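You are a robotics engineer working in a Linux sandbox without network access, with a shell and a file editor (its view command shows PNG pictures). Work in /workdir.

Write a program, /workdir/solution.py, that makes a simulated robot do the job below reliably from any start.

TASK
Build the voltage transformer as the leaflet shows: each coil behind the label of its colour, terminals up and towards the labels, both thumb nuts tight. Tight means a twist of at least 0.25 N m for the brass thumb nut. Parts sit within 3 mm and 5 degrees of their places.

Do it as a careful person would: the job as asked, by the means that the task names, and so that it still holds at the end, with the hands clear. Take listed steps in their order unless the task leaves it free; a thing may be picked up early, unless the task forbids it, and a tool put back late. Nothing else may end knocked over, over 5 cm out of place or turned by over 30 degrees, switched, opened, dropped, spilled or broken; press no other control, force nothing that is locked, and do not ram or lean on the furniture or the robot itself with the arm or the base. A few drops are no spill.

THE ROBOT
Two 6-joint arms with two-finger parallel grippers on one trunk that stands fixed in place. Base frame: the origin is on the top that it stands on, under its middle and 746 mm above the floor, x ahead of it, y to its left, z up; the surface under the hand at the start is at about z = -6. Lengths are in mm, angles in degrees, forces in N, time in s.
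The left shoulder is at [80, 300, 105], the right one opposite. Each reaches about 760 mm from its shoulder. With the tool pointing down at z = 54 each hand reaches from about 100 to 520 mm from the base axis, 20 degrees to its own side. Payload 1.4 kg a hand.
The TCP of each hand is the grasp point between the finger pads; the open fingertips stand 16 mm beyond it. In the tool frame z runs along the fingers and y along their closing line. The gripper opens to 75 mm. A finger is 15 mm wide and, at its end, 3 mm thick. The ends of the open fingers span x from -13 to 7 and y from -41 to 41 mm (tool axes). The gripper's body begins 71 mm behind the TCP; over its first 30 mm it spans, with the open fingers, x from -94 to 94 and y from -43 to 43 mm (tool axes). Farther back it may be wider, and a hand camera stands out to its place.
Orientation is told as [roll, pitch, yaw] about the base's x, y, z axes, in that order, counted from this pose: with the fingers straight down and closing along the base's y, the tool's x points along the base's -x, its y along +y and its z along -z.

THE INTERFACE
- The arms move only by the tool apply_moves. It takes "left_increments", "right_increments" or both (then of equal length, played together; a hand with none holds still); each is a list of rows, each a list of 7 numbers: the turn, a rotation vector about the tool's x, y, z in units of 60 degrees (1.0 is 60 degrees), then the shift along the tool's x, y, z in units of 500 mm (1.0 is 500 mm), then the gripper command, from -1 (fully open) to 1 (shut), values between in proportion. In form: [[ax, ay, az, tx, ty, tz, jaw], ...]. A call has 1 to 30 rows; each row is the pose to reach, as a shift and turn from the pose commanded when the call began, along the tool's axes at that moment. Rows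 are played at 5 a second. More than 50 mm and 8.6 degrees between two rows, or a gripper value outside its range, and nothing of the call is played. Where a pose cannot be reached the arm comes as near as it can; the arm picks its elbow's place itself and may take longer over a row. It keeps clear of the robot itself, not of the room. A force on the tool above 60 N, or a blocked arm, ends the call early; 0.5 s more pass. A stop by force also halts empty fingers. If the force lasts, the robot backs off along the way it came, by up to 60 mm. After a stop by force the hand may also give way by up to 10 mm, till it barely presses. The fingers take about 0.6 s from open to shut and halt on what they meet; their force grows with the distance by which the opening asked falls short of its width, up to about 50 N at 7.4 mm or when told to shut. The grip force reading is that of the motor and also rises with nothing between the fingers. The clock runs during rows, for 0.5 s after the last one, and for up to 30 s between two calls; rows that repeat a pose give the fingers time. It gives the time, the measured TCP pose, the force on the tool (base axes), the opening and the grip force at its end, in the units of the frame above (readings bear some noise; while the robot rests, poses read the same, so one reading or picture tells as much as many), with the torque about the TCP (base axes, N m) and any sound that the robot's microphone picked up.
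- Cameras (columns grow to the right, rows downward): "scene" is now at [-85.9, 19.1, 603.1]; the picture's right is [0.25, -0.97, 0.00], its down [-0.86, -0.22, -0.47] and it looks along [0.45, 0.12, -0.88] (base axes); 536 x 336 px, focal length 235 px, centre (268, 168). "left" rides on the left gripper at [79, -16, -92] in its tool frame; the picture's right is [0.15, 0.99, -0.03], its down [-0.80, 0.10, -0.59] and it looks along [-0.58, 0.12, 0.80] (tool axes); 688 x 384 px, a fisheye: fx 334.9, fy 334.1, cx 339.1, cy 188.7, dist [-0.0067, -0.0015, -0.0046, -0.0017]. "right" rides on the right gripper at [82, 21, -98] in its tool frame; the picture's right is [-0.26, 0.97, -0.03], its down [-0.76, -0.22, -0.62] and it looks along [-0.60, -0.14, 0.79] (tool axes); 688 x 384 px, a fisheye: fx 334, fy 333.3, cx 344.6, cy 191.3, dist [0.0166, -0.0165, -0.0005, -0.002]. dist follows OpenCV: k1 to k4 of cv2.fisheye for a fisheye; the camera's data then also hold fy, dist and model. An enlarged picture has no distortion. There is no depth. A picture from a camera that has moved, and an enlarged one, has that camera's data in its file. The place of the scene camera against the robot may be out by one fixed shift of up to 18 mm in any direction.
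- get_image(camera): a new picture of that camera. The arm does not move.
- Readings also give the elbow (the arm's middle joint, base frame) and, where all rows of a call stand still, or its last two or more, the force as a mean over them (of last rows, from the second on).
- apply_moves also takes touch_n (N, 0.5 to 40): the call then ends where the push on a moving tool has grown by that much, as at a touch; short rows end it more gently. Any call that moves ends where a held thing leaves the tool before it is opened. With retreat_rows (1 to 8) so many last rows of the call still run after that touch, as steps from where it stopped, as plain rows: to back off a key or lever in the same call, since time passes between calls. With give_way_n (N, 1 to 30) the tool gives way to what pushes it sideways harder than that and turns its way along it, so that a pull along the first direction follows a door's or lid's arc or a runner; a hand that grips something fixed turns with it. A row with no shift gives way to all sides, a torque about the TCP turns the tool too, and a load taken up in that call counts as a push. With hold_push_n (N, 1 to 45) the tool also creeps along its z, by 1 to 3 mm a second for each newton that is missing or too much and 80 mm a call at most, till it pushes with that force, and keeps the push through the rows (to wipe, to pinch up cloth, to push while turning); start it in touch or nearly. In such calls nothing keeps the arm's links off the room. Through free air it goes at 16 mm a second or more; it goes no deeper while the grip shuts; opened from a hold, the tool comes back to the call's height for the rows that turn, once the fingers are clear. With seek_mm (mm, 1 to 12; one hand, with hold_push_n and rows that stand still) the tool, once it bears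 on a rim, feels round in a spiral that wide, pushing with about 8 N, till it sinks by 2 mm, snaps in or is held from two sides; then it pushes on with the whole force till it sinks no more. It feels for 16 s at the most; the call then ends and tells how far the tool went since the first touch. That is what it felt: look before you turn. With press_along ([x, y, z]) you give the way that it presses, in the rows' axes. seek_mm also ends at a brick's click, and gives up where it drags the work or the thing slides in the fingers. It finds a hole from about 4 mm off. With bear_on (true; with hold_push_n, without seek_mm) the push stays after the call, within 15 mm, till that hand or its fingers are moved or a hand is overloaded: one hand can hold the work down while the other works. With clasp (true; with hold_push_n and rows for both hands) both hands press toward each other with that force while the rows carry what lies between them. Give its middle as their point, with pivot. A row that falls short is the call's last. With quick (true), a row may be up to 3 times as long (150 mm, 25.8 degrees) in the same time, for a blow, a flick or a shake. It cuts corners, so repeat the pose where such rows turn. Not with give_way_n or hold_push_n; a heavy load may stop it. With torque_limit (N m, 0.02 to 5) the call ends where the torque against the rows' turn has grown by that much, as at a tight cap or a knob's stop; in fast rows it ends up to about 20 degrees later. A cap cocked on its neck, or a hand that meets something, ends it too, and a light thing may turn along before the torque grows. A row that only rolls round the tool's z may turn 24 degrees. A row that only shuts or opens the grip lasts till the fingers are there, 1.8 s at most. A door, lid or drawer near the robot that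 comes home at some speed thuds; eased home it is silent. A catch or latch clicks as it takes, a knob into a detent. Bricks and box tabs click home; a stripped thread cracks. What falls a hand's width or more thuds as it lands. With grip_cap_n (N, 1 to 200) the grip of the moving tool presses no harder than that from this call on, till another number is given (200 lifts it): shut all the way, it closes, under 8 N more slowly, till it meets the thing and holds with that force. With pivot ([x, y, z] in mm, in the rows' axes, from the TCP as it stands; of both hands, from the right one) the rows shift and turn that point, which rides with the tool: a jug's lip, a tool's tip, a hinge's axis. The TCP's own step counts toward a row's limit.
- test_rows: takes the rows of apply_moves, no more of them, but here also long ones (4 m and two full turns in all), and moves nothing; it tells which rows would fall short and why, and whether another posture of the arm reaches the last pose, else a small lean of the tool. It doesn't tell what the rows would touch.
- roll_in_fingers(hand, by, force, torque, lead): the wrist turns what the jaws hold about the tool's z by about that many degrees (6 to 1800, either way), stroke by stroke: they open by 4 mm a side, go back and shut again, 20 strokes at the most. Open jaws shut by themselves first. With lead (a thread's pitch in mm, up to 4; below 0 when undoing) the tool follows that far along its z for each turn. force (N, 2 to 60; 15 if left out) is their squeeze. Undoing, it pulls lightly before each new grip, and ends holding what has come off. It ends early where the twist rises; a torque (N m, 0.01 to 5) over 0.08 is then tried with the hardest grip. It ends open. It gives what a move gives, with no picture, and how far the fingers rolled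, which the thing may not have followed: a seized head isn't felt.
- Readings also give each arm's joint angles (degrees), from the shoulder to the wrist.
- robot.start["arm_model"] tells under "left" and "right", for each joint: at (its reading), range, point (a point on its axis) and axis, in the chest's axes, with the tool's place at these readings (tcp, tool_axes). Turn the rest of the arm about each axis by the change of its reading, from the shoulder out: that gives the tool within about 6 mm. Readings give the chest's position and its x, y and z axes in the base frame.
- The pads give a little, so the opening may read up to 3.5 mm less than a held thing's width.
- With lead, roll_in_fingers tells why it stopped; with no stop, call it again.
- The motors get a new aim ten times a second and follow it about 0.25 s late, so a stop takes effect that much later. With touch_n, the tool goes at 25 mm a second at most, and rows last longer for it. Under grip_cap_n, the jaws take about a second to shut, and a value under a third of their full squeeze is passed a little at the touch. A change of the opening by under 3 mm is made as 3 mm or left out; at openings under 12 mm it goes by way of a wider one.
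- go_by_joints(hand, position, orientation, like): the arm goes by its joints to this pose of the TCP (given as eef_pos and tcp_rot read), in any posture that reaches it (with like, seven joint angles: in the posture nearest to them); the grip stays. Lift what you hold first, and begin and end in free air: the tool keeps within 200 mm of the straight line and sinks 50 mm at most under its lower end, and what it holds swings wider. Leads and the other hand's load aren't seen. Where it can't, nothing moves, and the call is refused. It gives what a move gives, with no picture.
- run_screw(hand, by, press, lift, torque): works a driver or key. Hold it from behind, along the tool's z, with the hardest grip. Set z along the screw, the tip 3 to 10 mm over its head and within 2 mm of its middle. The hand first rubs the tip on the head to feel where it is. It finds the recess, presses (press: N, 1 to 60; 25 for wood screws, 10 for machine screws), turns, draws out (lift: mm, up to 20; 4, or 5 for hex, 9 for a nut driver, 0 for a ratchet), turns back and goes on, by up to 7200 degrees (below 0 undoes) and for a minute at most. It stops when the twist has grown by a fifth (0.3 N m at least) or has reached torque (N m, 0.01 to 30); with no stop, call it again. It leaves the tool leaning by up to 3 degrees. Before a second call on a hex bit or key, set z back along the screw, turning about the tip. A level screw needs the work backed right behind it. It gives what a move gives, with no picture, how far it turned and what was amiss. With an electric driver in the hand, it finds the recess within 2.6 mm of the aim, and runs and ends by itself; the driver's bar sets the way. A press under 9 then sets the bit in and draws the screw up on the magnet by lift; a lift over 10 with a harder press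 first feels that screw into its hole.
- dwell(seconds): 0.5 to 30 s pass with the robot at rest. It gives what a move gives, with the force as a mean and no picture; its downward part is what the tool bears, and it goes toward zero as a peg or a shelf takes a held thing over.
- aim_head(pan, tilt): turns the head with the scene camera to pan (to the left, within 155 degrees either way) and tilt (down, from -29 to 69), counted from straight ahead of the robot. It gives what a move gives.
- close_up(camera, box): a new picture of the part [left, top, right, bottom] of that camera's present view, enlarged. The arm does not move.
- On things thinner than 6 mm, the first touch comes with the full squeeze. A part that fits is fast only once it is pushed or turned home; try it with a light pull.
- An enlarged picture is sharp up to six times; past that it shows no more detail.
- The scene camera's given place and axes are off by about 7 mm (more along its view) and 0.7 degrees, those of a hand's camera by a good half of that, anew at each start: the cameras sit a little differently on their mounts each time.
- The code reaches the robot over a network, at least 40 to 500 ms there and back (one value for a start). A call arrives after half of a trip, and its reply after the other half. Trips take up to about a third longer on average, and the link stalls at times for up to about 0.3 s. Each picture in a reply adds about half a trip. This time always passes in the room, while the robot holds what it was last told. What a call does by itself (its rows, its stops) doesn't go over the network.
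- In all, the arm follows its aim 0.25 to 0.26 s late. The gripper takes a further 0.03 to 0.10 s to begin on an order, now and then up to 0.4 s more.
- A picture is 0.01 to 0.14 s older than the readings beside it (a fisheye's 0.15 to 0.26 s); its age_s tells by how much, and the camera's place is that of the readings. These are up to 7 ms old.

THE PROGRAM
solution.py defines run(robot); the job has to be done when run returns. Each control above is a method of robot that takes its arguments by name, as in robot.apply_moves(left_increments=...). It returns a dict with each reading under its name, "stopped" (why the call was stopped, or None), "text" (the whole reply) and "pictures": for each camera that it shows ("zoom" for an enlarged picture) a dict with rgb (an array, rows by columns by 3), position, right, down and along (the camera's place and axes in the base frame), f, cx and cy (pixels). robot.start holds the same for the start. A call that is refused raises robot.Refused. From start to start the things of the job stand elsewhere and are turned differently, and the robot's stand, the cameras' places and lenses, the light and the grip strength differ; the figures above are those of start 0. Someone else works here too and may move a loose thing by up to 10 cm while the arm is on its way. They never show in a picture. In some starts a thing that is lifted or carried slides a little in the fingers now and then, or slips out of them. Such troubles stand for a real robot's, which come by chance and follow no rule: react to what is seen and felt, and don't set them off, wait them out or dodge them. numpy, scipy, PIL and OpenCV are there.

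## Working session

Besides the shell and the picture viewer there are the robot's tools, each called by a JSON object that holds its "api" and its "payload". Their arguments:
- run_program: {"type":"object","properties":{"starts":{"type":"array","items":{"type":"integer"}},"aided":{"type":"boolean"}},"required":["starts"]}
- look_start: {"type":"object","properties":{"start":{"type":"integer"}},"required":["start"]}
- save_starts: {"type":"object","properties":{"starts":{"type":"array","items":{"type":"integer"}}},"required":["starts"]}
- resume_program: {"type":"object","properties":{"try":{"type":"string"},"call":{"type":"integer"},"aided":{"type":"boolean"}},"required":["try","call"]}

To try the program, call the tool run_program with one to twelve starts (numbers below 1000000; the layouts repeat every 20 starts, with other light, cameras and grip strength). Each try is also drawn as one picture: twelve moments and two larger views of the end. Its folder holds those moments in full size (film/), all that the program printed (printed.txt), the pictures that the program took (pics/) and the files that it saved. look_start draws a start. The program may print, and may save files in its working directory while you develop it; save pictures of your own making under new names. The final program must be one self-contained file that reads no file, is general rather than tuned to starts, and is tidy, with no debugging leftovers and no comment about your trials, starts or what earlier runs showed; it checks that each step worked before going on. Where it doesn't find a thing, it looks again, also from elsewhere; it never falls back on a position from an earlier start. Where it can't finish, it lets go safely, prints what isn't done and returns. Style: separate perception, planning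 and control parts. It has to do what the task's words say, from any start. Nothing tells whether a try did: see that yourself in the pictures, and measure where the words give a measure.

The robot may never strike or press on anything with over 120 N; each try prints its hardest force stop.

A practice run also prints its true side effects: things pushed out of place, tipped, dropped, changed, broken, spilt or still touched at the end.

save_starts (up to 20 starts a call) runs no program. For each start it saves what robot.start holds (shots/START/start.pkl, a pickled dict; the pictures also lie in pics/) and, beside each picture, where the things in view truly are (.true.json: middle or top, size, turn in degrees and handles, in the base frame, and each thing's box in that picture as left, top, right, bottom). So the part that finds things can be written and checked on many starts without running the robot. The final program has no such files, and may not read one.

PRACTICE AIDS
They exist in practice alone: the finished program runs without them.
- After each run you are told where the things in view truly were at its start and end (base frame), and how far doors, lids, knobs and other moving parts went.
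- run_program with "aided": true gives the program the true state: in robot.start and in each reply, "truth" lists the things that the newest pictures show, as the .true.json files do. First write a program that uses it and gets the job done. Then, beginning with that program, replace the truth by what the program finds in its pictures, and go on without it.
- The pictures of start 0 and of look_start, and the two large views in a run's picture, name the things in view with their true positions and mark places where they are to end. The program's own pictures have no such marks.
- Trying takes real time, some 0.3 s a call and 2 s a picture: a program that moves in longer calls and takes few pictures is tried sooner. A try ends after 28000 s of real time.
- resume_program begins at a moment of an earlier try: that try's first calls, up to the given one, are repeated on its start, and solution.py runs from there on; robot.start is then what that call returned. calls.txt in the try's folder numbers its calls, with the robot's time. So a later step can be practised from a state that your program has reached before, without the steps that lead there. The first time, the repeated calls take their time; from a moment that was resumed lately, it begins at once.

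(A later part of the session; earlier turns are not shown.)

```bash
            run = longest_run(fair)
            half = min(90, STROKE_STEP * ((len(run) - 1) // 2))
            if half > 0 and 2 * half - cost > best:
                best, stroke = 2 * half - cost, (side, grips[run[len(run) // 2]], half)
    return stroke


def plan_drag(world, part, failures):
    """How shut fingertips, pressed on a far part, draw it nearer: (side, tool pose, shift), or None."""
    pose, fingers = world.pose(part), finger_body(0).points
    outline = carry(pose, part.shape.body.points[::3])
    top = np.r_[carry(pose, part.shape.body.middle)[:2], outline[:, 2].max()]
    options = []
    for side, arm in world.arms.items():
        outward = heading(top - arm_root(side))
        tools = np.array([turn((outward + yaw) * Z) @ turn(-tilt * Y) @ turn(roll * Z) @ DOWN for yaw, tilt, roll
                          in itertools.product(range(-30, 31, 10), range(10, 71, 5), range(-120, 121, 10))])
        tips = fingers[(tools[:, 2, :3] @ fingers.T).argmin(axis=1)]
        tools[:, :3, 3] = top - (tools[:, :3, :3] @ tips[..., None])[..., 0]
        tools = tools[(tips[:, 2] > 15) & (lowest(arm.palm.points, tools) > world.table_height + 10)]
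        rooms = room_at(arm, np.array([tools, shift(z=20) @ tools])).min(axis=0)
        for slant in range(-60, 61, 15):
            pull = -DRAG_LENGTH * turn((outward + slant) * Z)[:3, 0]
            lane = free_radius(world, part, np.linspace(outline + pull / 3, outline + pull, 3).reshape(-1, 3)[:, :2]).min()
            costs = 4 * np.exp(-rooms.clip(0) / 5) + 4 * math.exp(-max(lane, 0) / 15) + abs(slant) / 40
            costs += likeness(failures, side, tools)
            options += [(cost, side, tool, pull) for cost, tool, room in zip(costs, tools, rooms) if room > 1 and lane > 3]
    clearances = {side: Clearance(world, side, part, folded=True) for side in SIDES}
    for _, side, tool, pull in sorted(options, key=lambda option: option[0]):
        if all(clearances[side].gaps(world.arms[side].joints_for(shift(*share * pull) @ tool), 0, 8).min() > 5
               for share in (0, 1, 0.5)):
            return side, tool, pull
    return None
''')
sub('g_','''class Router:''','''def likeness(failures, side, tools):
    """What it costs that tool poses resemble those of failed attempts, each of them (side, tool)."""
    cost = np.zeros(len(tools))
    for failed_side, failed in failures:
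        if failed_side == side:
            apart = norm(tools[:, :3, 3] - failed[:3, 3], axis=1) / 50
            turned = norm(tools[:, :3, :3] - failed[:3, :3], axis=(1, 2)) / 0.4
            cost += np.exp(-apart ** 2) * (0.5 + np.exp(-turned ** 2))
    return cost


class Router:''')
sub('e_','''    last_seen: np.ndarray = None''','''    tumbled: bool = False  # whether it last lay on another face than its bottom
    last_seen: np.ndarray = None''')
sub('e_','''if flat else pose)
''','''if flat else pose)
        thing.tumbled = pose[2, 2] < 0.7
''')

# control
sub('h_','''    def follow(self, path, step=30.0, rest=2):
        aims = self.aims_along(path, step)
        aims += aims[-1:] * rest
        for rows in np.array_split(aims, pieces(len(aims), 30)):
            stop = self.send(rows, [self.opening] * len(rows))
            if stop:
''','''    def follow(self, path, step=30.0, rest=2, **options):
        aims = self.aims_along(path, step)
        aims += aims[-1:] * rest
        for rows in np.array_split(aims, pieces(len(aims), 30)):
            stop = self.send(rows, [self.opening] * len(rows), **options)
            load = self.world.held_by(self.side)
            if load and (self.state.opening < 8 or "left the tool" in (stop or "")):
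                trace("SLIP", load.kind.name, self.world.pose(load)[:3, 3])
                self.world.lose(load)
                raise Setback(f"the {load.kind.name} slipped out of the fingers")
            if stop:
''')
sub('h_','def glide(self, tool, step=8.0, rest=2):','def glide(self, tool, step=8.0, rest=2, **options):')
sub('h_','self.follow(self.state.joints_for(tools), step, rest)\n','''self.follow(self.state.joints_for(tools), step, rest, **options)

    @contextlib.contextmanager
    def excursion(self):
        """Brings the tool straight back to where it is now, whatever happens in between."""
        tool = self.state.tool
        try:
            yield
        finally:
            self.glide(tool, 10)
''')
sub('h_','''    def open(self, opening, rows=4):
        self.send([self.aims[self.side]] * rows, [min(opening, FULL_OPENING)] * rows)
''','''    def twist(self, point):
        """The moment on the tool about the upright through the point, in N m."""
        lever = (self.state.tool[:3, 3] - point) / 1000
        return self.reading[self.side + "_moment"][2] + np.cross(lever, self.reading[self.side + "_wrist_force"])[2]

    def open(self, opening):
        self.send([self.aims[self.side]] * 4, [min(opening, FULL_OPENING)] * 4)
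''')
EOF
python3 /tmp/e.py
cat > src/i_job.py <<'EOF'


# ======================================================================================
# Control: the steps of the job
# ======================================================================================

SQUEEZE = {COLLAR: 30.0, RED_COIL: 35.0, BLUE_COIL: 35.0}  # N; the other parts take the hardest grip
HARDEST, SPINNING_SQUEEZE = 200.0, 15.0
TIGHT = 0.42  # N m: the 0.25 that the job asks for, and a margin for the rough reading
ATTEMPTS = 10


class Fitter:
    def __init__(self, robot):
        self.robot = robot
        self.world = World(robot.start)
        self.eyes = Eyes(robot, self.world)
        aims = {side: arm.motors for side, arm in self.world.arms.items()}
        self.arms = {side: Arm(robot, self.world, side, aims) for side in SIDES}
        self.trying, self.failures = [], []  # each as (side, tool pose)

    def use(self, side):
        """The arm, with the other one out of its way."""
        self.arms[other(side)].fold()
        return self.arms[side]

    # Looking round

    def take_bearings(self, side, count=2):
        """Measures the nearest things in the hand camera's view, which tells where the arm is."""
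        things = sorted((thing for thing in self.world.lying() if thing.kind is not LEAFLET),
                        key=lambda thing: norm(self.eyes.seen_by(side, thing)()[:3, 3]) / thing.shape.body.radius ** 0.5)
        for thing in things:
            if count and self.eyes.follow(thing, side):
                count -= 1

    def look_round(self, fallen):
        for pan, tilt in ((0, 58), (40, 55), (-40, 55), (0, 58)):
            self.eyes.aim_head(pan if self.world.lost() else 0, tilt)
            if self.world.lost():
                self.eyes.search("scene", fallen)

    def views_of(self, point, count):
        """Takes a hand's camera to one view of the point after another, and tells which hand's."""
        for side, joints in vantages(self.world, point, count):
            with contextlib.suppress(NoPath):
                arm = self.use(side)
                arm.opening = FULL_OPENING
                arm.travel(joints)
                self.take_bearings(side, 1)
                yield side

    def find(self, thing):
        world, eyes = self.world, self.eyes
        fallen = thing is not world.core
        self.look_round(fallen)
        if thing.place:
            middle = carry(world.pose(thing), thing.shape.body.middle)
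            for side in self.views_of(middle + thing.shape.body.radius * Z, 2 * fallen):
                if eyes.identify_at(thing, side, middle[:2], fallen):
                    break
            return
        for spot in eyes.blind_spots(thing):
            for side in self.views_of(spot, 2):
                eyes.search(side, fallen)
                if thing.place:
                    return
        raise Setback(f"the {thing.kind.name} is nowhere to be seen")

    def take_stock(self):
        """Folds the arms and checks that all things are still where they were."""
        for arm in self.arms.values():
            arm.fold()
        for thing in self.world.lying():
            if thing.kind is not LEAFLET and self.eyes.follow(thing, "scene") is False:
                self.world.lose(thing)

    def get_ready(self):
        """Finds the things and learns the errors of both arms."""
        world = self.world
        self.eyes.search("scene")
        for side in SIDES:
            self.eyes.measure_mount(side)
            self.take_bearings(side)
        for side, arm in self.arms.items():
            tool = arm.state.tool
            if world.leaflet.place and arm.state.palm.gap(tool, LEAFLET.shape.body, world.pose(world.leaflet), 50) < 50:
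                along = world.pose(world.leaflet)[:3, 0]
                arm.glide(shift(*110 * along * np.sign(along @ (arm_root(side) - tool[:3, 3]))) @ tool, 15, 0)
            arm.fold()
        self.look_round(False)
        if not world.core.place:
            self.find(world.core)
        for side, arm in self.arms.items():
            toward = np.clip(heading(world.pose(world.core)[:3, 3] - arm_root(side)), -50, 50)
            for wrist in ((-15, 20, 35), (-25, -20, -35)):
                with contextlib.suppress(NoPath):
                    arm.travel(np.array([toward, -15, 0, *wrist]))
                    self.take_bearings(side)
                    if world.lost():
                        self.eyes.search(side)
            arm.fold()

    def read_labels(self):
        """1 if the red label is at the core's +x end, else -1."""
        world = self.world
        for camera in itertools.chain(["scene"], self.views_of(carry(world.pose(world.core), (0, LABEL_YS[0], 20)), 4)):
            self.eyes.follow(world.core, camera)
            if abs(world.red_side) >= 8:
                return np.sign(world.red_side)
        raise Setback("the labels can't be seen")

    # Taking and setting down

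    def see_lying(self, thing, side, sure=True):
        seen = self.eyes.follow(thing, side)
        if seen is False:
            self.world.lose(thing)
            raise Setback(f"the {thing.kind.name} isn't where it was")
        if seen is None and sure:
            raise Setback(f"the hand's camera can't see the {thing.kind.name}")

    def see_held(self, part):
        if not any(self.eyes.inspect(part, part.place, play=play) for play in (1, 3)):
            raise Setback(f"it can't be seen how the {part.kind.name} sits in the fingers")

    def pick(self, part, hold):
        world, arm = self.world, self.use(hold.side)
        grip = inverse(world.pose(part)) @ hold.pose @ hold.grip.pose
        arm.lead = np.zeros(6)
        arm.opening = opening = min(hold.grip.width + APPROACH_SLACK, FULL_OPENING)
        for short_by in (70, 0):
            arm.travel(arm.state.joints_for(backed_off(world.pose(part) @ grip)), short_by)
            self.see_lying(part, arm.side, not short_by)
        with arm.excursion():
            arm.glide(backed_off(world.pose(part) @ grip, 9))
            arm.learn_lead()
            self.see_lying(part, arm.side, False)
            arm.settle(world.pose(part) @ grip)
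            arm.shut(SQUEEZE.get(part.kind, HARDEST))
            trace("width", arm.state.opening, arm.reading[arm.side + "_finger_force"])
            if not -8 < arm.state.opening - hold.grip.width < 3:
                arm.open(opening)
                raise Setback(f"the fingers missed the {part.kind.name}")
            part.place, part.local = arm.side, inverse(hold.grip.pose)
            arm.glide(shift(z=10) @ arm.state.tool, 4, 0)
        arm.learn_lead()
        self.see_held(part)

    def set_down(self, part, hold):
        world, arm = self.world, self.use(hold.side)
        arm.travel(arm.state.joints_for(backed_off(hold.pose @ inverse(part.local))))
        arm.learn_lead()
        self.take_bearings(arm.side, 1)
        self.eyes.inspect(part, arm.side)
        tool = hold.pose @ inverse(part.local)
        with arm.excursion():
            arm.settle(shift(z=8) @ tool, 2.5)
            arm.glide(shift(z=-2.5) @ tool, 3)
            world.lay(part, world.pose(part), 3.0)
            arm.open(hold.grip.width + APPROACH_SLACK)
            arm.lead = np.zeros(6)
        self.see_lying(part, arm.side, False)

    def drag(self, part):
        """Draws a part that no grip reaches nearer with the fingertips."""
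        world = self.world
        plan = plan_drag(world, part, self.failures)
        if plan is None:
            raise Setback(f"no hand gets at the {part.kind.name}")
        side, tool, pull = plan
        trace("drag", side, tool[:3, 3], pull, world.arms[side].joints_for(tool))
        self.trying = [(side, tool)]
        arm, offset = self.use(side), shift(*-world.pose(part)[:3, 3]) @ tool
        arm.lead, arm.opening = np.zeros(6), 0.0
        arm.travel(arm.state.joints_for(backed_off(tool)))
        self.see_lying(part, side)
        with arm.excursion():
            for height in (12, 4):
                arm.settle(shift(*world.pose(part)[:3, 3] + height * Z) @ offset)
                self.eyes.follow(part, side)
            tool = shift(*world.pose(part)[:3, 3] - 4 * Z) @ offset
            arm.glide(tool, 3)
            for share in np.linspace(0, 1, 5)[1:]:
                arm.glide(shift(*share * pull) @ tool, 4)
                trace("dragging", arm.lag(), arm.reading[side + "_wrist_force"])
            world.lay(part, shift(*pull) @ world.pose(part), 8.0)
            arm.glide(shift(z=25) @ arm.state.tool)
        world.lose(part)

    # Fitting

    def off_seat(self, part, seat):
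        return to_twist(inverse(self.world.pose(self.world.core) @ seat) @ self.world.pose(part))

    def tool_over(self, part, seat, height):
        return self.world.pose(self.world.core) @ shift(z=height) @ seat @ inverse(part.local)

    def bring_over(self, part, seat):
        arm = self.use(part.place)
        for short_by in (60, 0):
            arm.travel(arm.state.joints_for(self.tool_over(part, seat, HOVER - seat[2, 3])), short_by)
            arm.learn_lead()
            self.see_lying(self.world.core, arm.side, not short_by)
            self.see_held(part)

    def lower(self, part, seat, mouth, end):
        """Lowers the part, by sight, past the mouth to the end; both are heights over its seat."""
        arm = self.arms[part.place]
        waits = presses = stalls = 0
        last = np.inf
        for _ in range(50):
            off = self.off_seat(part, seat)
            height, miss = off[5], norm(off[3:5]) + (0 if part.kind is NUT else 0.4 * abs(off[2]))
            trace("lower", off, "mouth %.1f" % (height - mouth), "lag", arm.lag(), "lead", arm.lead, arm.reading[arm.side + "_wrist_force"])
            if height < end + 2 + min(stalls, 3):
                return
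            if height > mouth + 4:
                goal = max(mouth + 2, min(height - 3, mouth + 0.3 * (height - mouth)))
            elif height > mouth + 0.8 and miss > 0.7 + 0.15 * waits:
                goal, waits = mouth + 2, waits + 1
            elif height > mouth - 2.5:
                goal, presses = min(height, mouth) - 3, presses + 1
                if presses % 6 == 0:
                    goal, waits = mouth + 6, 0
            else:
                stalls = stalls + 1 if height > last - 1 else 0
                if stalls > 5:
                    break
                goal = max(end - 1.5, height - 8) - stalls
            last = height
            arm.glide(self.tool_over(part, seat, goal), 8 if goal > mouth else 2)
            arm.learn_lead(0.6, bearing=goal < mouth)
            if self.eyes.compare(part, arm.side) is False:
                self.see_held(part)
        raise Setback(f"the {part.kind.name} doesn't go on")

    def put_on(self, part, hold):
        world, arm = self.world, self.arms[hold.side]
        seat = inverse(world.pose(world.core)) @ hold.pose
        self.bring_over(part, seat)
        mouth = (LIMB_TOP if part.kind in SLIDES else STUD_TOP) - seat[2, 3]
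        rest = THREAD_LENGTH if part.kind is NUT else 0.0
        with arm.excursion():
            self.lower(part, seat, mouth, max(rest, hold.short_by))
            part.place, part.local = "core", shift(z=rest) @ seat
            arm.open(hold.grip.width + RELEASE_SLACK)
            arm.lead = np.zeros(6)
            seen = self.eyes.compare(part, arm.side)
        trace("seated", part.kind.name, seen, self.off_seat(part, seat))

    def screw_down(self, nut, seat):
        world = self.world
        stroke = plan_stroke(world, nut, seat, self.failures)
        if stroke is None:
            raise Setback("no hand can turn the thumb nut")
        side, grip, half = stroke
        trace("stroke", side, half, angle_between(grip[:3, 0], Z) - 90)
        arm = self.use(side)

        def tool(angle):
            return world.pose(world.core) @ seat @ shift(z=self.off_seat(nut, seat)[5]) @ turn(-angle * Z) @ grip

        def sweep(start, end):
            angles = np.linspace(start, end, pieces(abs(end - start), 6.5) + 1)[1:]
            arm.follow(arm.state.joints_for(np.array([tool(angle) for angle in angles])))
            return arm.twist(world.pose(nut)[:3, 3])

        def look():
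            if self.eyes.compare(nut, side) is False:
                trace("nut unseen")
            return self.off_seat(nut, seat)[5]

        self.trying = [(side, tool(0))]
        arm.lead, arm.opening = np.zeros(6), STROKE_OPENING
        arm.travel(arm.state.joints_for(shift(z=20) @ tool(0)))
        self.see_lying(world.core, side, False)
        with arm.excursion():
            arm.settle(tool(0), 2.0)
            angle, idle, step = 0.0, 0.1, 10.0
            spare = 360 * (look() / THREAD_PITCH + 0.5)
            for _ in range(pieces(5000, 2 * half)):
                sweep(angle, -half)
                height = look()
                trace("screw", self.off_seat(nut, seat)[3:], arm.lag(), idle)
                if height > 0.45 and spare > 0:
                    arm.shut(SPINNING_SQUEEZE)
                    angle, spare = half, spare - 2 * half
                    sweep(-half, half)
                    arm.open(STROKE_OPENING)
                    continue
                arm.shut(HARDEST)
                angle, twists = -half, [0.0]
                while angle < half and np.mean(twists[-2:]) < idle + TIGHT + 0.05:
                    twists.append(sweep(angle, min(half, angle + step)))
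                    angle = min(half, angle + step)
                    step = 3.0 if twists[-1] > idle + 0.12 else step
                arm.open(STROKE_OPENING)
                trace("twists", np.array(twists))
                if angle < half or twists[-1] > idle + TIGHT:
                    sweep(angle, angle - 9)
                    idle = np.mean([sweep(angle - back, angle - back + 3) for back in (9, 6, 3)][1:])
                    trace("idle", idle)
                    if np.mean(twists[-2:]) > idle + TIGHT:
                        sweep(angle, 0)
                        trace("tight", look())
                        return
        raise Setback("the thumb nut doesn't get tight")

    def advance(self, part, seat):
        """Does the next thing that brings the part nearer to being fitted."""
        world = self.world
        self.trying = []
        for thing in (world.core, part):
            if not thing.place:
                return self.find(thing)
        if part.place == "core":
            if part.kind is NUT:
                self.screw_down(part, seat)
            return world.fasten(part)
        route = Router(world, part, seat, self.failures).route()
        if route is None:
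            if part.place == "table":
                return self.drag(part)
            raise Setback(f"the {part.kind.name} has no way to its seat")
        self.trying = [(route[0].side, route[0].pose @ route[0].grip.pose)]
        if part.place == "table":
            self.pick(part, route[0])
        elif route[0].is_seat:
            self.put_on(part, route[0])
        else:
            self.set_down(part, route[0])

    def fit(self, kind, seat):
        world = self.world
        part = min((thing for thing in world.things if thing.kind is kind), key=lambda thing: not thing.place)
        self.failures = []
        for _ in range(ATTEMPTS):
            try:
                checkpoint(self, "fit", kind, seat)
                self.take_stock()
                if part.place and world.lost():
                    self.eyes.search("scene")
                for _ in range(12):
                    self.advance(part, seat)
                    if part not in world.things:
                        return
            except Setback as setback:
                print(f"Setback: {setback}")
                self.failures += self.trying
                self.trying = []
        raise Setback(f"the {kind.name} couldn't be fitted")

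    def build(self):
        world = self.world
        self.get_ready()
        red = self.read_labels()
        for step in STEPS:
            seats = [(kind, shift(red * x, 0, z)) for kind, x, z in step]
            for kind, seat in sorted(seats, key=lambda item: -min(
                    norm((world.pose(world.core) @ item[1])[:3, 3] - arm_root(side)) for side in SIDES)):
                self.fit(kind, seat)
        for arm in self.arms.values():
            arm.fold()


def run(robot):
    Fitter(robot).build()
EOF
python3 - <<'EOF'
exec(open('/workdir/exp/ed.py').read())
sub('f_','''        if view is None:
            return None, None
        return self.follow(core, camera, view), self.inspect(part, camera, view)
''','''        if view is None:
            return None
        self.follow(core, camera, view)
        return self.inspect(part, camera, view)
''')
sub('f_','''    def picture(self, camera, box=None):''','''    def aim_head(self, pan, tilt):
        if (pan, tilt) != self.head:
            self.head = pan, tilt
            self.robot.aim_head(pan=float(pan), tilt=float(tilt))
            self.world.take(self.robot.dwell(seconds=0.5))
            self.picture("scene")

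    def picture(self, camera, box=None):''')
sub('f_','''        self.robot, self.world = robot, world
''','''        self.robot, self.world, self.head = robot, world, None
''')
sub('i_','''            self.eyes.aim_head(pan if self.world.lost() else 0, tilt)
            if self.world.lost():
                self.eyes.search("scene", fallen)
''','''            if self.world.lost():
                self.eyes.aim_head(pan, tilt)
                self.eyes.search("scene", fallen)
        self.eyes.aim_head(*HEAD_AIMS[0])
''')
sub('i_','((0, 58), (40, 55), (-40, 55), (0, 58))','HEAD_AIMS')
sub('i_','ATTEMPTS = 10\n','ATTEMPTS = 10\nHEAD_AIMS = ((0, 58), (40, 55), (-40, 55))\n')
open('/workdir/src/f_eyes.py','a').write('''
    def blind_spots(self, thing, count=6):
        """Where a hand's camera should look for a lost thing: where it was, then where the head can't see."""
        world = self.world
        known = [world.pose(other)[:3, 3] for other in world.lying()] or [300 * X]
        start = np.mean(known, axis=0) if thing.last_seen is None else thing.last_seen[:3, 3]
        start = np.r_[start[:2], world.table_height + 15]
        spots = np.mgrid[-100:820:30, -660:661:30, 0:1].reshape(3, -1).T + start * Z
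        tracker = Tracker(self.lenses["scene"], None, self.screens("scene"))
        spots = spots[~tracker.unhidden(carry(inverse(world.camera("scene")), spots))]
        spots = np.vstack([start, spots[free_radius(world, thing, spots[:, :2]) > 8]])
        return spread_out(spots, -norm(spots - start, axis=1), 130, count)
''')
EOF
cat >> exp/trace.py <<'EOF'
_run=run
def run(robot):
    try: _run(_Counted(robot))
    except Exception:
        import traceback; traceback.print_exc(file=__import__('sys').stdout); quiet(); print('EXCEPTION')
    else: quiet()
EOF
sed -i "s/def quiet(): print(' '\*2600+'.')/def quiet(): print(' '*2600+'.')/" exp/trace.py
cat > exp/fakeworld.py <<'EOF'
exec(open('/workdir/exp/lib.py').read());exec(open('/workdir/exp/trace.py').read())
import json
def fake_world(s):
    w=World(pickle.load(open(f'/workdir/shots/{s}/start.pkl','rb')))
    st=pickle.load(open(f'/workdir/shots/{s}/start.pkl','rb'))
    TableMap(w,'scene',[View(st['pictures']['scene'])])
    T=json.load(open(f'/workdir/shots/{s}/pics/000_scene.true.json'))['things']
    w.belief.reset('table',[1.],T[0]['foot_top_z'][0])
    for t in T:
        th=next(x for x in w.things if x.kind.name in t['name'] and not x.place);w.lay(th,true_pose(t),1.)
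    w.things=[t for t in w.things if t.place]
    return w
EOF
cat > exp/offline_route.py <<'EOF'
exec(open('/workdir/exp/fakeworld.py').read())
def trace(tag,name,cost,n,r): o.append('%s %.1f'%(name[:3]+name[-2:],cost)+''.join(' %s%d'%(a[0][0].upper(),a[2]) for a in r[::2])+(' drop%d'%r[-1][4] if r[-1][4] else ''))
for s in sys.argv[1:]:
    w=fake_world(s);o=[];t=time.time()
    for side in SIDES:
        if plan_path(w,side,FOLDED,75) is None: o.append('NOFOLD'+side)
        w.arms[side].motors=FOLDED
    for step in STEPS:
      for kind,x,z in sorted(step,key=lambda i:-min(norm(carry(w.pose(w.core),(i[1],0,0))-arm_root(sd)) for sd in SIDES)):
        p=next((p for p in w.things if p.kind is kind),None)
        if p is None: continue
        seat=shift(x,0,z)
        for k in range(3):
            r=Router(w,p,seat,[]).route()
            if r: break
            d=plan_drag(w,p,[])
            if d is None: o.append('NONE '+kind.name);break
            o.append('DRAG %s %s'%(d[0],w.arms[d[0]].joints_for(d[1]).round().astype(int)));w.lay(p,shift(*d[2])@w.pose(p),1.)
        w.put(p,'core',w.pose(w.core)@seat)
        if kind is NUT:
            k=plan_stroke(w,p,seat,[]);o.append('NOSTROKE' if k is None else 'st %s%d %d'%(k[0][0],angle_between(k[1][:3,0],Z)-89.5,2*k[2]))
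        w.fasten(p)
    print(s,'%.0fs'%(time.time()-t),'|'.join(o),flush=True)
EOF
./mk.sh; export OMP_NUM_THREADS=1; (python3 exp/offline_route.py 0 1 2 3 4 5 6 7 8 9 > /tmp/o1 2>&1 & python3 exp/offline_route.py 10 11 12 13 14 15 16 18 19 > /tmp/o2 2>&1; wait); cat /tmp/o1 /tmp/o2
```

```text
0 5s NOFOLDright|colar 2.5 L30 drop23|colar 2.2 L42 drop12|bluil 0.9 L12 L24|redil 3.8 R24 drop34|yokke 1.0 L18|claar 2.4 L12|thuut 1.6 L24|st l30 144|thuut 1.6 L18|st l12 144
1 5s colar 1.9 L42 drop12|colar 3.4 R30 drop23|redil 0.9 L18 L30|bluil 4.2 R30|yokke 2.4 L30|claar 2.7 R24|thuut 1.7 L30|st r12 132|thuut 2.0 R30|st r18 96
2 3s colar 2.8 R24 drop23|colar 1.9 R42 drop12|redil 2.5 R18|bluil 2.7 R18|yokke 1.3 L18 R18|claar 1.6 R24|thuut 2.5 R24|st r30 132|thuut 2.2 R42|st r30 144
3 4s colar 2.6 R30 drop12|colar 2.4 R36 drop18|redil 2.2 R36|bluil 3.2 R24 drop34|yokke 2.5 R30|claar 3.2 R18|thuut 1.7 R18|st r24 144|thuut 1.7 R24|st r12 132
4 11s colar 2.1 L42 drop12|colar 4.2 L12 drop41|bluil 1.4 R18 L36|redil 3.8 L24 drop34|DRAG left [-19  12  29 -63 -21  49]|DRAG right [ 61  25  14 -78   6  46]|DRAG right [ 59  18  20 -72   1   0]|DRAG left [-77  28  12 -79  -9  10]|DRAG left [-76  20  20 -73 -14 -10]|DRAG left [-65  16  27 -65 -21  31]|thuut 1.8 L30|st l18 120|thuut 1.8 L24|st l24 108
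5 5s colar 2.9 R36 drop18|colar 2.0 R42 drop12|redil 1.5 R24 R36|bluil 1.1 R36|yokke 1.2 R30|claar 1.9 R30|thuut 1.6 R24|st r30 132|DRAG right [ -5  64 -31 -97  -8 -54]|thuut 3.3 R48|st r30 144
6 7s colar 2.4 L36 drop18|colar 2.2 R-24 drop12|redil 1.3 L30|bluil 2.5 L42|yokke 1.4 L30|claar 2.1 R-24|thuut 1.6 L24|st l18 144|thuut 1.6 R24|st l12 144
7 5s colar 2.5 R30 drop12|colar 2.5 R30 drop23|bluil 0.8 L12 R24|redil 1.1 L30|yokke 1.1 L24|claar 1.6 R24|thuut 1.6 L24|st l12 144|thuut 1.7 R24|st l12 120
8 5s colar 2.1 R42 drop12|colar 2.3 R42 drop12|bluil 0.8 R30|redil 1.5 R12 R-36|yokke 3.5 R12|claar 2.3 R42|thuut 2.0 R24|st r24 144|thuut 1.7 R30|st r18 144
9 5s colar 2.6 R30 drop23|colar 1.7 R-30 drop12|redil 0.8 R30|bluil 1.6 R36|yokke 3.9 R-12|claar 4.2 R48|thuut 1.6 R24|st r24 132|thuut 1.9 R30|st r18 144
10 4s colar 2.1 R42 drop12|colar 3.2 R18 drop29|redil 1.1 R18 R30|bluil 1.9 R36|yokke 1.3 R24|claar 1.8 R24|thuut 1.6 R24|st r18 144|thuut 2.2 R42|st r18 132
11 6s colar 1.9 L-24 drop12|colar 2.3 L36 drop18|bluil 3.4 R-24|redil 1.2 L18|yokke 1.5 L18|claar 3.1 R12|thuut 1.6 L24|st l18 156|thuut 1.6 R24|st l12 156
12 21s DRAG right [  9  40   0 -89   2 -28]|DRAG left [-44  65 -37 -80  16  92]|DRAG left [ -43   50   -8 -101    7   55]|colar 6.5 L48 drop18|DRAG left [-54   6  25 -66  -3  27]|DRAG right [ 68   2  29 -63 -15   6]|DRAG right [ 70  -7  37 -56 -14  13]|bluil 1.7 R18 L54|DRAG right [  4  43  -7 -87 -22  13]|DRAG right [ -2  31  10 -90   1 -19]|DRAG left [-49  75 -50 -88 -19 -99]|DRAG left [-55  32  10 -86  -2  28]|DRAG left [-63  25  16 -75   2 -46]|DRAG left [-60  17  22 -69   1 -18]|DRAG right [ 16  65 -33 -91  -4  77]|DRAG right [  10   49   -2 -111   -8  -54]|DRAG right [ 10  39   5 -98  -7 -45]|st l66 48|thuut 3.2 L48|st l60 84
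13 6s colar 2.1 L42 drop12|colar 2.0 R42 drop12|bluil 1.0 R6 R30|redil 1.1 R48|DRAG left [  -2   38    7 -104   -2   29]|yokke 4.4 L42|claar 1.7 R24|thuut 1.7 L24|st l30 132|thuut 1.6 L24|st l24 132
14 5s colar 3.1 L30 drop23|colar 2.0 R42 drop12|bluil 1.2 L30|redil 0.6 R30|yokke 2.1 R48|claar 4.1 L42|thuut 1.7 L30|st l36 132|thuut 1.7 R30|st l30 132
15 5s NOFOLDright|colar 3.2 L48 drop12|colar 1.7 L-30 drop12|redil 2.1 L36 L36|bluil 1.8 L42|yokke 1.6 L30|claar 2.8 L-18|thuut 3.4 L48|st l36 132|thuut 1.7 L24|st l30 132
16 7s colar 2.1 L42 drop12|colar 1.8 L-30 drop12|redil 5.7 L48 drop29|bluil 2.1 L-18|yokke 1.7 L24|claar 2.1 R12 L24|thuut 2.4 L30|st l36 144|NONE thumb nut|st l18 144
18 5s colar 2.5 L-18 drop12|colar 2.1 L42 drop12|bluil 0.9 L24|redil 5.8 L30 drop34|yokke 1.0 L18|claar 2.5 L24|thuut 1.6 L24|st l12 156|thuut 1.7 L18|st l12 144
19 3s colar 3.3 L12 drop29|colar 1.9 R42 drop12|bluil 2.3 L18 drop11|redil 1.3 R54|yokke 4.2 L6 R48|claar 3.1 R48|thuut 1.7 L18|st l12 132
```

```bash
cd /workdir && wc -l src/*.py exp/*.py && cat mk.sh && cat src/a_geometry.py src/b_parts.py
```

```text
   255 src/a_geometry.py
   131 src/b_parts.py
   108 src/c_arm.py
   209 src/d_vision.py
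   232 src/e_world.py
   304 src/f_eyes.py
   402 src/g_plan.py
   120 src/h_control.py
   370 src/i_job.py
    89 exp/base.py
    40 exp/cal.py
    91 exp/dims.py
    63 exp/dims2.py
    15 exp/e1.py
    47 exp/e2.py
    55 exp/e3.py
    21 exp/e4.py
     9 exp/e5.py
    23 exp/e6.py
    16 exp/e7.py
    11 exp/ed.py
    12 exp/fakeworld.py
     8 exp/findpic.py
    33 exp/lash.py
    14 exp/lib.py
    15 exp/offline_leaflet.py
    23 exp/offline_route.py
    24 exp/offline_search.py
     7 exp/sheet.py
    25 exp/t1.py
    21 exp/t2.py
    33 exp/t3.py
    24 exp/t4.py
    24 exp/t5.py
    54 exp/trace.py
  2928 total
#!/bin/bash
cd /workdir; cat src/*.py exp/trace.py "$@" > solution.py; python3 -m py_compile solution.py
"""Builds the voltage transformer: collars, coils, yoke, clamp bar and thumb nuts, in that order.

Lengths are in mm and angles in degrees. A pose is a 4 x 4 matrix, and a twist is a small change
of pose: a rotation vector followed by a shift.
"""
import contextlib
import functools
import itertools
import math
from dataclasses import dataclass, field

import cv2
import numpy as np
from scipy.sparse.csgraph import dijkstra
from scipy.spatial import ConvexHull
from scipy.spatial.transform import Rotation

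# ======================================================================================
# Geometry
# ======================================================================================

X, Y, Z = np.eye(3)
norm = np.linalg.norm


def shift(x=0.0, y=0.0, z=0.0):
    pose = np.eye(4)
    pose[:3, 3] = x, y, z
    return pose


def turn(vector):
    """The pose that turns by a rotation vector."""
    pose = np.eye(4)
    pose[:3, :3] = cv2.Rodrigues(np.radians(np.asarray(vector, float)))[0]
    return pose


def inverse(pose):
    result = np.eye(4)
    result[:3, :3] = pose[:3, :3].T
    result[:3, 3] = -pose[:3, 3] @ pose[:3, :3]
    return result


def carry(pose, points):
    return np.asarray(points, float) @ pose[:3, :3].T + pose[:3, 3]


def from_twist(twist):
    pose = turn(twist[:3])
    pose[:3, 3] = twist[3:]
    return pose


def to_twist(pose):
    return np.r_[Rotation.from_matrix(pose[:3, :3]).as_rotvec(degrees=True), pose[:3, 3]]


def blend(start, end, share):
    return start @ from_twist(share * to_twist(inverse(start) @ end))


def unit(vectors):
    return vectors / np.maximum(norm(vectors, axis=-1, keepdims=True), 1e-9)


def angle_between(a, b):
    return math.degrees(math.atan2(norm(np.cross(a, b)), np.dot(a, b)))


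def heading(vector):
    return math.degrees(math.atan2(vector[1], vector[0]))


def pieces(length, step):
    return max(1, math.ceil(length / step - 1e-6))


class Solid:
    """A convex body, given by its corners."""

    def __init__(self, corners):
        self.corners = np.array(corners, float)
        self.planes = np.unique(ConvexHull(self.corners).equations.round(5), axis=0)

    @classmethod
    def box(cls, xs, ys, zs):
        return cls(list(itertools.product(xs, ys, zs)))

    @classmethod
    def drum(cls, x, y, radius, zs, sides=12):
        angles = np.arange(sides) * 2 * math.pi / sides
        return cls([(x + radius * math.cos(a), y + radius * math.sin(a), z)
                    for a in angles for z in zs])

    def moved(self, pose):
        return Solid(carry(pose, self.corners))

    def ribs(self, step):
        """Points along all edges."""
        touching = np.abs(self.planes[:, :3] @ self.corners.T + self.planes[:, 3:]) < 1e-2
        shared = touching.T.astype(int) @ touching.astype(int)
        ends = [(self.corners[i], self.corners[j]) for i, j in np.argwhere(np.triu(shared, 1) > 1)]
        return np.vstack([self.corners]
                         + [np.linspace(a, b, pieces(norm(b - a), step) + 1)[1:-1] for a, b in ends])

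    def hides(self, points, eye, margin):
        """Whether the body, grown by the margin, lies between each point and the eye."""
        near = self.planes[:, :3] @ points.T + self.planes[:, 3:] - margin
        far = (self.planes[:, :3] @ eye + self.planes[:, 3] - margin)[:, None]
        crossing = near / np.where(np.abs(near - far) < 1e-9, 1e-9, near - far)
        enters = np.where(near > 0, np.where(far > 0, 2.0, crossing), 0.0).max(axis=0)
        leaves = np.where((near <= 0) & (far > 0), crossing, 1.0).min(axis=0)
        return enters < leaves


class Body:
    """Solids that move together, made ready for distance checks."""

    def __init__(self, solids, step=5.0):
        self.solids = solids
        self.points = np.vstack([solid.ribs(step) for solid in solids])
        self.planes = np.vstack([solid.planes for solid in solids])
        self.firsts = np.cumsum([0] + [len(solid.planes) for solid in solids[:-1]])
        self.low, self.high = self.points.min(axis=0), self.points.max(axis=0)
        self.middle = (self.low + self.high) / 2
        self.radius = norm(self.points - self.middle, axis=1).max()

    def gap_to_points(self, points, far):
        points = points[(np.maximum(self.low - points, points - self.high) < max(far, 0)).all(axis=1)]
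        if not len(points):
            return far
        heights = self.planes[:, :3] @ points.T + self.planes[:, 3:]
        return min(far, np.maximum.reduceat(heights, self.firsts).min())

    def gap(self, pose, other, other_pose, far):
        """A lower bound of the distance between two bodies, cut off at far."""
        relative = inverse(pose) @ other_pose
        if norm(carry(relative, other.middle) - self.middle) > self.radius + other.radius + far:
            return far
        return min(self.gap_to_points(carry(relative, other.points), far),
                   other.gap_to_points(carry(inverse(relative), self.points), far))


# A face beside a level edge, by the outward and the upward part of its normal.
TOP, BOTTOM, WALL, INNER_WALL, SLOPE = (0, 1), (0, -1), (1, 0), (-1, 0), (0.707, 0.707)


class Shape:
    """A rigid thing: the solids that fill it and points on the edges that a camera sees."""

    def __init__(self, step):
        self.step = step
        self.solids = []
        self.edges = np.zeros((0, 13))  # point, direction, both faces' normals, bevel
        self.pins = np.zeros((0, 4))  # point on an upright axis, radius

    def line(self, start, end, face, other_face, bevel=0.0):
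        start, end = np.array(start, float), np.array(end, float)
        count = pieces(norm(end - start), self.step)
        rows = [np.r_[start + (end - start) * (k + 0.75) / (count + 0.5), unit(end - start),
                      face, other_face, bevel] for k in range(count)]
        self.edges = np.vstack([self.edges, rows])

    def outline(self, xs, ys, z, faces=(TOP, TOP), bevel=0.0):
        """A level rectangle between two faces."""
        for sign, x, y in zip((-1, 1), xs, ys):
            for start, end, out in (((x, ys[0], z), (x, ys[1], z), sign * X),
                                    ((xs[0], y, z), (xs[1], y, z), sign * Y)):
                self.line(start, end, *(a * out + b * Z for a, b in faces), bevel)

    def circle(self, x, y, z, radius, faces=(TOP, TOP), bevel=0.0, count=16):
        """A level circle between two faces."""
        angles = np.arange(count) * 2 * math.pi / count
        rows = [np.r_[radius * out + (x, y, z), np.cross(Z, out),
                      np.ravel([a * out + b * Z for a, b in faces]), bevel]
                for out in np.c_[np.cos(angles), np.sin(angles), np.zeros(count)]]
        self.edges = np.vstack([self.edges, rows])

    def uprights(self, xs, ys, zs, bevel=0.0):
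        for (i, x), (j, y) in itertools.product(zip((-1, 1), xs), zip((-1, 1), ys)):
            self.line((x, y, zs[0]), (x, y, zs[1]), i * X, j * Y, bevel)

    def block(self, xs, ys, zs, bevel):
        self.solids.append(Solid.box(xs, ys, zs))
        self.outline(xs, ys, zs[1], (TOP, WALL), bevel)
        self.outline(xs, ys, zs[0], (BOTTOM, WALL), bevel)
        if zs[1] - zs[0] > 5:
            self.uprights(xs, ys, zs, bevel)

    def chamfered_block(self, xs, ys, zs, chamfer):
        inner_xs, inner_ys = ((low + chamfer, high - chamfer) for low, high in (xs, ys))
        shoulder = zs[1] - chamfer
        self.solids.append(Solid([*itertools.product(xs, ys, (zs[0], shoulder)),
                                  *itertools.product(inner_xs, inner_ys, zs[1:])]))
        self.outline(inner_xs, inner_ys, zs[1], (TOP, SLOPE))
        self.outline(xs, ys, shoulder, (SLOPE, WALL))

    def pin(self, x, y, radius, zs):
        self.solids.append(Solid.drum(x, y, radius, zs))
        heights = np.linspace(zs[0] + 1.5, zs[1] - 1.5, pieces(zs[1] - zs[0], 0.7 * self.step))
        self.pins = np.vstack([self.pins, [(x, y, z, radius) for z in heights]])

    def joined(self, other, pose):
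        """This shape with another one standing upright on it at the pose."""
        shape = Shape(self.step)
        shape.solids = self.solids + [solid.moved(pose) for solid in other.solids]
        turned = [other.edges[:, k:k + 3] @ pose[:3, :3].T for k in (3, 6, 9)]
        moved = np.hstack([carry(pose, other.edges[:, :3]), *turned, other.edges[:, 12:]])
        shape.edges = np.vstack([self.edges, moved])
        shape.pins = np.vstack([self.pins, np.c_[carry(pose, other.pins[:, :3]), other.pins[:, 3]]])
        return shape

    def body(self):
        return Body(self.solids)

    def bottom(self, pose):
        return (self.body.points @ pose[2, :3]).min() + pose[2, 3]

    def levelled(self, pose, height):
        """The nearest pose in which the shape lies flat at that height."""
        upright = np.abs(pose[2, :3]).argmax()
        axis = pose[:3, upright] * np.sign(pose[2, upright])
        middle = shift(*carry(pose, self.body.middle))
        pose = middle @ turn(angle_between(axis, Z) * unit(np.cross(axis, Z))) @ inverse(middle) @ pose
        return shift(z=height - self.bottom(pose)) @ pose

    def seen_from(self, eye):
        """Points on the edges in sight, the edges' directions and how unsharp they are."""
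        point, direction, first, second = (self.edges[:, k:k + 3] for k in (0, 3, 6, 9))
        bevel = self.edges[:, 12]
        sight = unit(eye - point)
        a, b = (first * sight).sum(axis=1), (second * sight).sum(axis=1)
        crease = (a > 0) & (b > 0)
        share = np.where(crease, 0.5 + 0.3 * np.abs(first[:, 2]), (a > b) == (a + b > 0))[:, None]
        point = point - bevel[:, None] * (share * first + (1 - share) * second)
        facing = np.maximum(a, b) > 0.05
        probes = self.edges[facing, :3] + 0.1 * (first + second)[facing]

        axis, radius = self.pins[:, :3], self.pins[:, 3:]
        level = (eye - axis) * (1, 1, 0)
        lean = np.minimum(radius / np.maximum(norm(level, axis=1, keepdims=True), 1e-6), 1.0)
        flanks = np.vstack([axis + radius * (lean * unit(level) + side * np.sqrt(1 - lean ** 2)
                                             * np.cross(Z, unit(level))) for side in (-1, 1)])
        points = np.vstack([point[facing], flanks])
        directions = np.vstack([direction[facing], np.tile(Z, (len(flanks), 1))])
        blurs = np.r_[np.where(crease, 0.6, 0.15)[facing] * bevel[facing], np.zeros(len(flanks))]
        probes = np.vstack([probes, flanks])
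        free = np.ones(len(points), bool)
        for solid in self.solids:
            free[free] = ~solid.hides(probes[free], eye, -0.05)
        return points[free], directions[free], blurs[free]


# ======================================================================================
# The things of the job. Each has its origin under its middle, with z up. The core's labels and
# a coil's terminals are on the -y side.
# ======================================================================================

LIMB_X = 35.0
RAIL_TOP, LIMB_TOP, STUD_TOP = 38.9, 102.0, 150.0
COLLAR_HEIGHT, COIL_HEIGHT, YOKE_HEIGHT, BAR_HEIGHT, NUT_HEIGHT = 9.0, 52.0, 26.0, 9.0, 13.0
LABEL_XS, LABEL_YS, LABEL_Z = (38.0, 82.0), (-49.0, -33.0), 10.5
TERMINAL = np.array([13.0, -22.2, 62.2])
THREAD_PITCH, THREAD_LENGTH = 1.0, 6.0


def both(half):
    return -half, half


def core_shape():
    shape = Shape(4.0)
    shape.chamfered_block(both(95), both(55), (0, 10.3), 2.05)
    shape.solids.append(Solid.box(both(49), both(14), (10, RAIL_TOP)))
    for side in (-1, 1):
        shape.block(both(63.1), sorted((side * 14, side * 28.1)), (36.4, RAIL_TOP), 0.4)
        shape.block(both(63.1), sorted((side * 14, side * 27.0)), (10.3, 12.7), 0.4)
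        shape.solids.append(Solid.box(both(63), sorted((side * 14, side * 16.5)), (10, RAIL_TOP)))
        xs = (side * LIMB_X - 14, side * LIMB_X + 14)
        shape.chamfered_block(xs, both(14), (RAIL_TOP, LIMB_TOP), 1.8)
        shape.uprights(xs, both(14), (RAIL_TOP, LIMB_TOP - 2))
        shape.pin(side * LIMB_X, 0, 2.88, (LIMB_TOP, STUD_TOP))
        shape.circle(side * LIMB_X, 0, STUD_TOP, 2.88, (TOP, WALL), 0.8, 8)
        shape.outline(sorted(side * x for x in LABEL_XS), LABEL_YS, LABEL_Z)
    return shape


def collar_shape():
    shape = Shape(2.5)
    shape.block(both(27), both(27), (0, COLLAR_HEIGHT), 0.65)
    shape.outline(both(14.6), both(14.6), COLLAR_HEIGHT, (TOP, INNER_WALL), 0.65)
    return shape


def coil_shape():
    shape = Shape(3.0)
    shape.block(both(28), both(28), (0, 3), 0.6)
    shape.block(both(28), both(28), (COIL_HEIGHT - 3, COIL_HEIGHT), 0.6)
    shape.outline(both(14.55), both(14.55), COIL_HEIGHT, (TOP, INNER_WALL), 0.6)
    shape.solids.append(Solid.box(both(26), both(26), (2, COIL_HEIGHT - 2)))
    for x, y, z in (TERMINAL, TERMINAL * (-1, 1, 1)):
        shape.solids.append(Solid.drum(x, y, 3.5, (COIL_HEIGHT, z), 8))
        shape.circle(x, y, z, 3.5, count=10)
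    return shape


def beam_shape(half_length, half_width, height):
    shape = Shape(3.0)
    shape.block(both(half_length), both(half_width), (0, height), 0.35)
    for x in both(LIMB_X):
        shape.circle(x, 0, height, 3.5, (TOP, INNER_WALL), 0.3)
    return shape


def nut_shape():
    shape = Shape(1.8)
    shape.pin(0, 0, 13.0, (3.0, NUT_HEIGHT))
    shape.solids.append(Solid.drum(0, 0, 7.8, (0, 3), 8))
    shape.circle(0, 0, NUT_HEIGHT, 12.2, (TOP, SLOPE), count=52)
    shape.circle(0, 0, NUT_HEIGHT, 4.15, count=20)
    shape.circle(0, 0, 3.0, 13.0, (BOTTOM, WALL), 0.7, 44)
    shape.circle(0, 0, 0.0, 7.8, (BOTTOM, WALL), 0.5, 28)
    shape.circle(0, 0, 0.0, 4.15, (BOTTOM, BOTTOM), count=20)
    return shape


def leaflet_shape():
    shape = Shape(8.0)
    foot, head = (-96.5, 2.0), (47.0, 262.0)
    shape.solids += [Solid([(x, y + back, z) for x in both(210) for y, z in (foot, head) for back in (0, 7)]),
                     Solid([(x, y, z) for x in both(140) for y, z in (foot, head, (96, 0))]),
                     Solid.box(both(210), both(96), (0, 4))]
    corners = [(-210, *foot), (210, *foot), (210, *head), (-210, *head)]
    front = unit(np.cross(X, np.subtract(corners[2], corners[1])))
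    for start, end in zip(corners, corners[1:] + corners[:1]):
        shape.line(start, end, front, front, 2.0)
    return shape


@dataclass(frozen=True, eq=False)
class Kind:
    name: str
    shape: Shape
    colour: str
    clarity: float  # the least share of its edges that shows in a picture
    symmetry: int  # in how many ways, turned about z, it is the same
    lookalikes: int  # in how many ways its outline is the same
    tumbles: tuple = ()  # rotation vectors that turn it onto other faces on which it can lie
    marks: tuple = ()  # points that tell lookalike ways apart
    mark_colours: tuple = ()

    def rests(self):
        """The poses in which it can lie on the origin, the upright one first."""
        centred = shift(z=-self.shape.body.middle[2])
        return [np.eye(4)] + [self.shape.levelled(turn(vector) @ centred, 0) for vector in self.tumbles]


LABEL_SPOTS = tuple((side * x, y, LABEL_Z) for side in (-1, 1)
                    for x in np.linspace(LABEL_XS[0] + 3, LABEL_XS[1] - 3, 6)
                    for y in (LABEL_YS[0] + 2, LABEL_YS[1] - 2))
TERMINAL_SPOTS = tuple(TERMINAL * (side, 1, 1) + (x, y, -1) for side in (-1, 1)
                       for x in both(1.5) for y in both(1.5))

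ON_ANY_SIDE = (90 * X, -90 * X, 90 * Y, -90 * Y)

LEAFLET = Kind("leaflet", leaflet_shape(), "paper", 0.75, 1, 1)
CORE = Kind("core", core_shape(), "grey", 0.55, 1, 2, (), LABEL_SPOTS, ("red", "blue"))
COLLAR = Kind("collar", collar_shape(), "buff", 0.7, 4, 4)
RED_COIL = Kind("red coil", coil_shape(), "red", 0.62, 1, 4, ON_ANY_SIDE, TERMINAL_SPOTS, ("brass",))
BLUE_COIL = Kind("blue coil", coil_shape(), "blue", 0.62, 1, 4, ON_ANY_SIDE, TERMINAL_SPOTS, ("brass", "buff"))
YOKE = Kind("yoke", beam_shape(49, 14, YOKE_HEIGHT), "grey", 0.78, 2, 2, (90 * X, 90 * Y))
BAR = Kind("clamp bar", beam_shape(56, 13, BAR_HEIGHT), "brown", 0.72, 2, 2)
NUT = Kind("thumb nut", nut_shape(), "brass", 0.55, 24, 24, (90 * X, 180 * X))

# The leaflet's steps: each part with the x and z of its seat, x counted towards the red label.
STEPS = [
    [(COLLAR, x, RAIL_TOP) for x in both(LIMB_X)],
    [(coil, x, RAIL_TOP + COLLAR_HEIGHT) for coil, x in zip((BLUE_COIL, RED_COIL), both(LIMB_X))],
    [(YOKE, 0.0, LIMB_TOP)],
    [(BAR, 0.0, LIMB_TOP + YOKE_HEIGHT)],
    [(NUT, x, LIMB_TOP + YOKE_HEIGHT + BAR_HEIGHT) for x in both(LIMB_X)],
]
```

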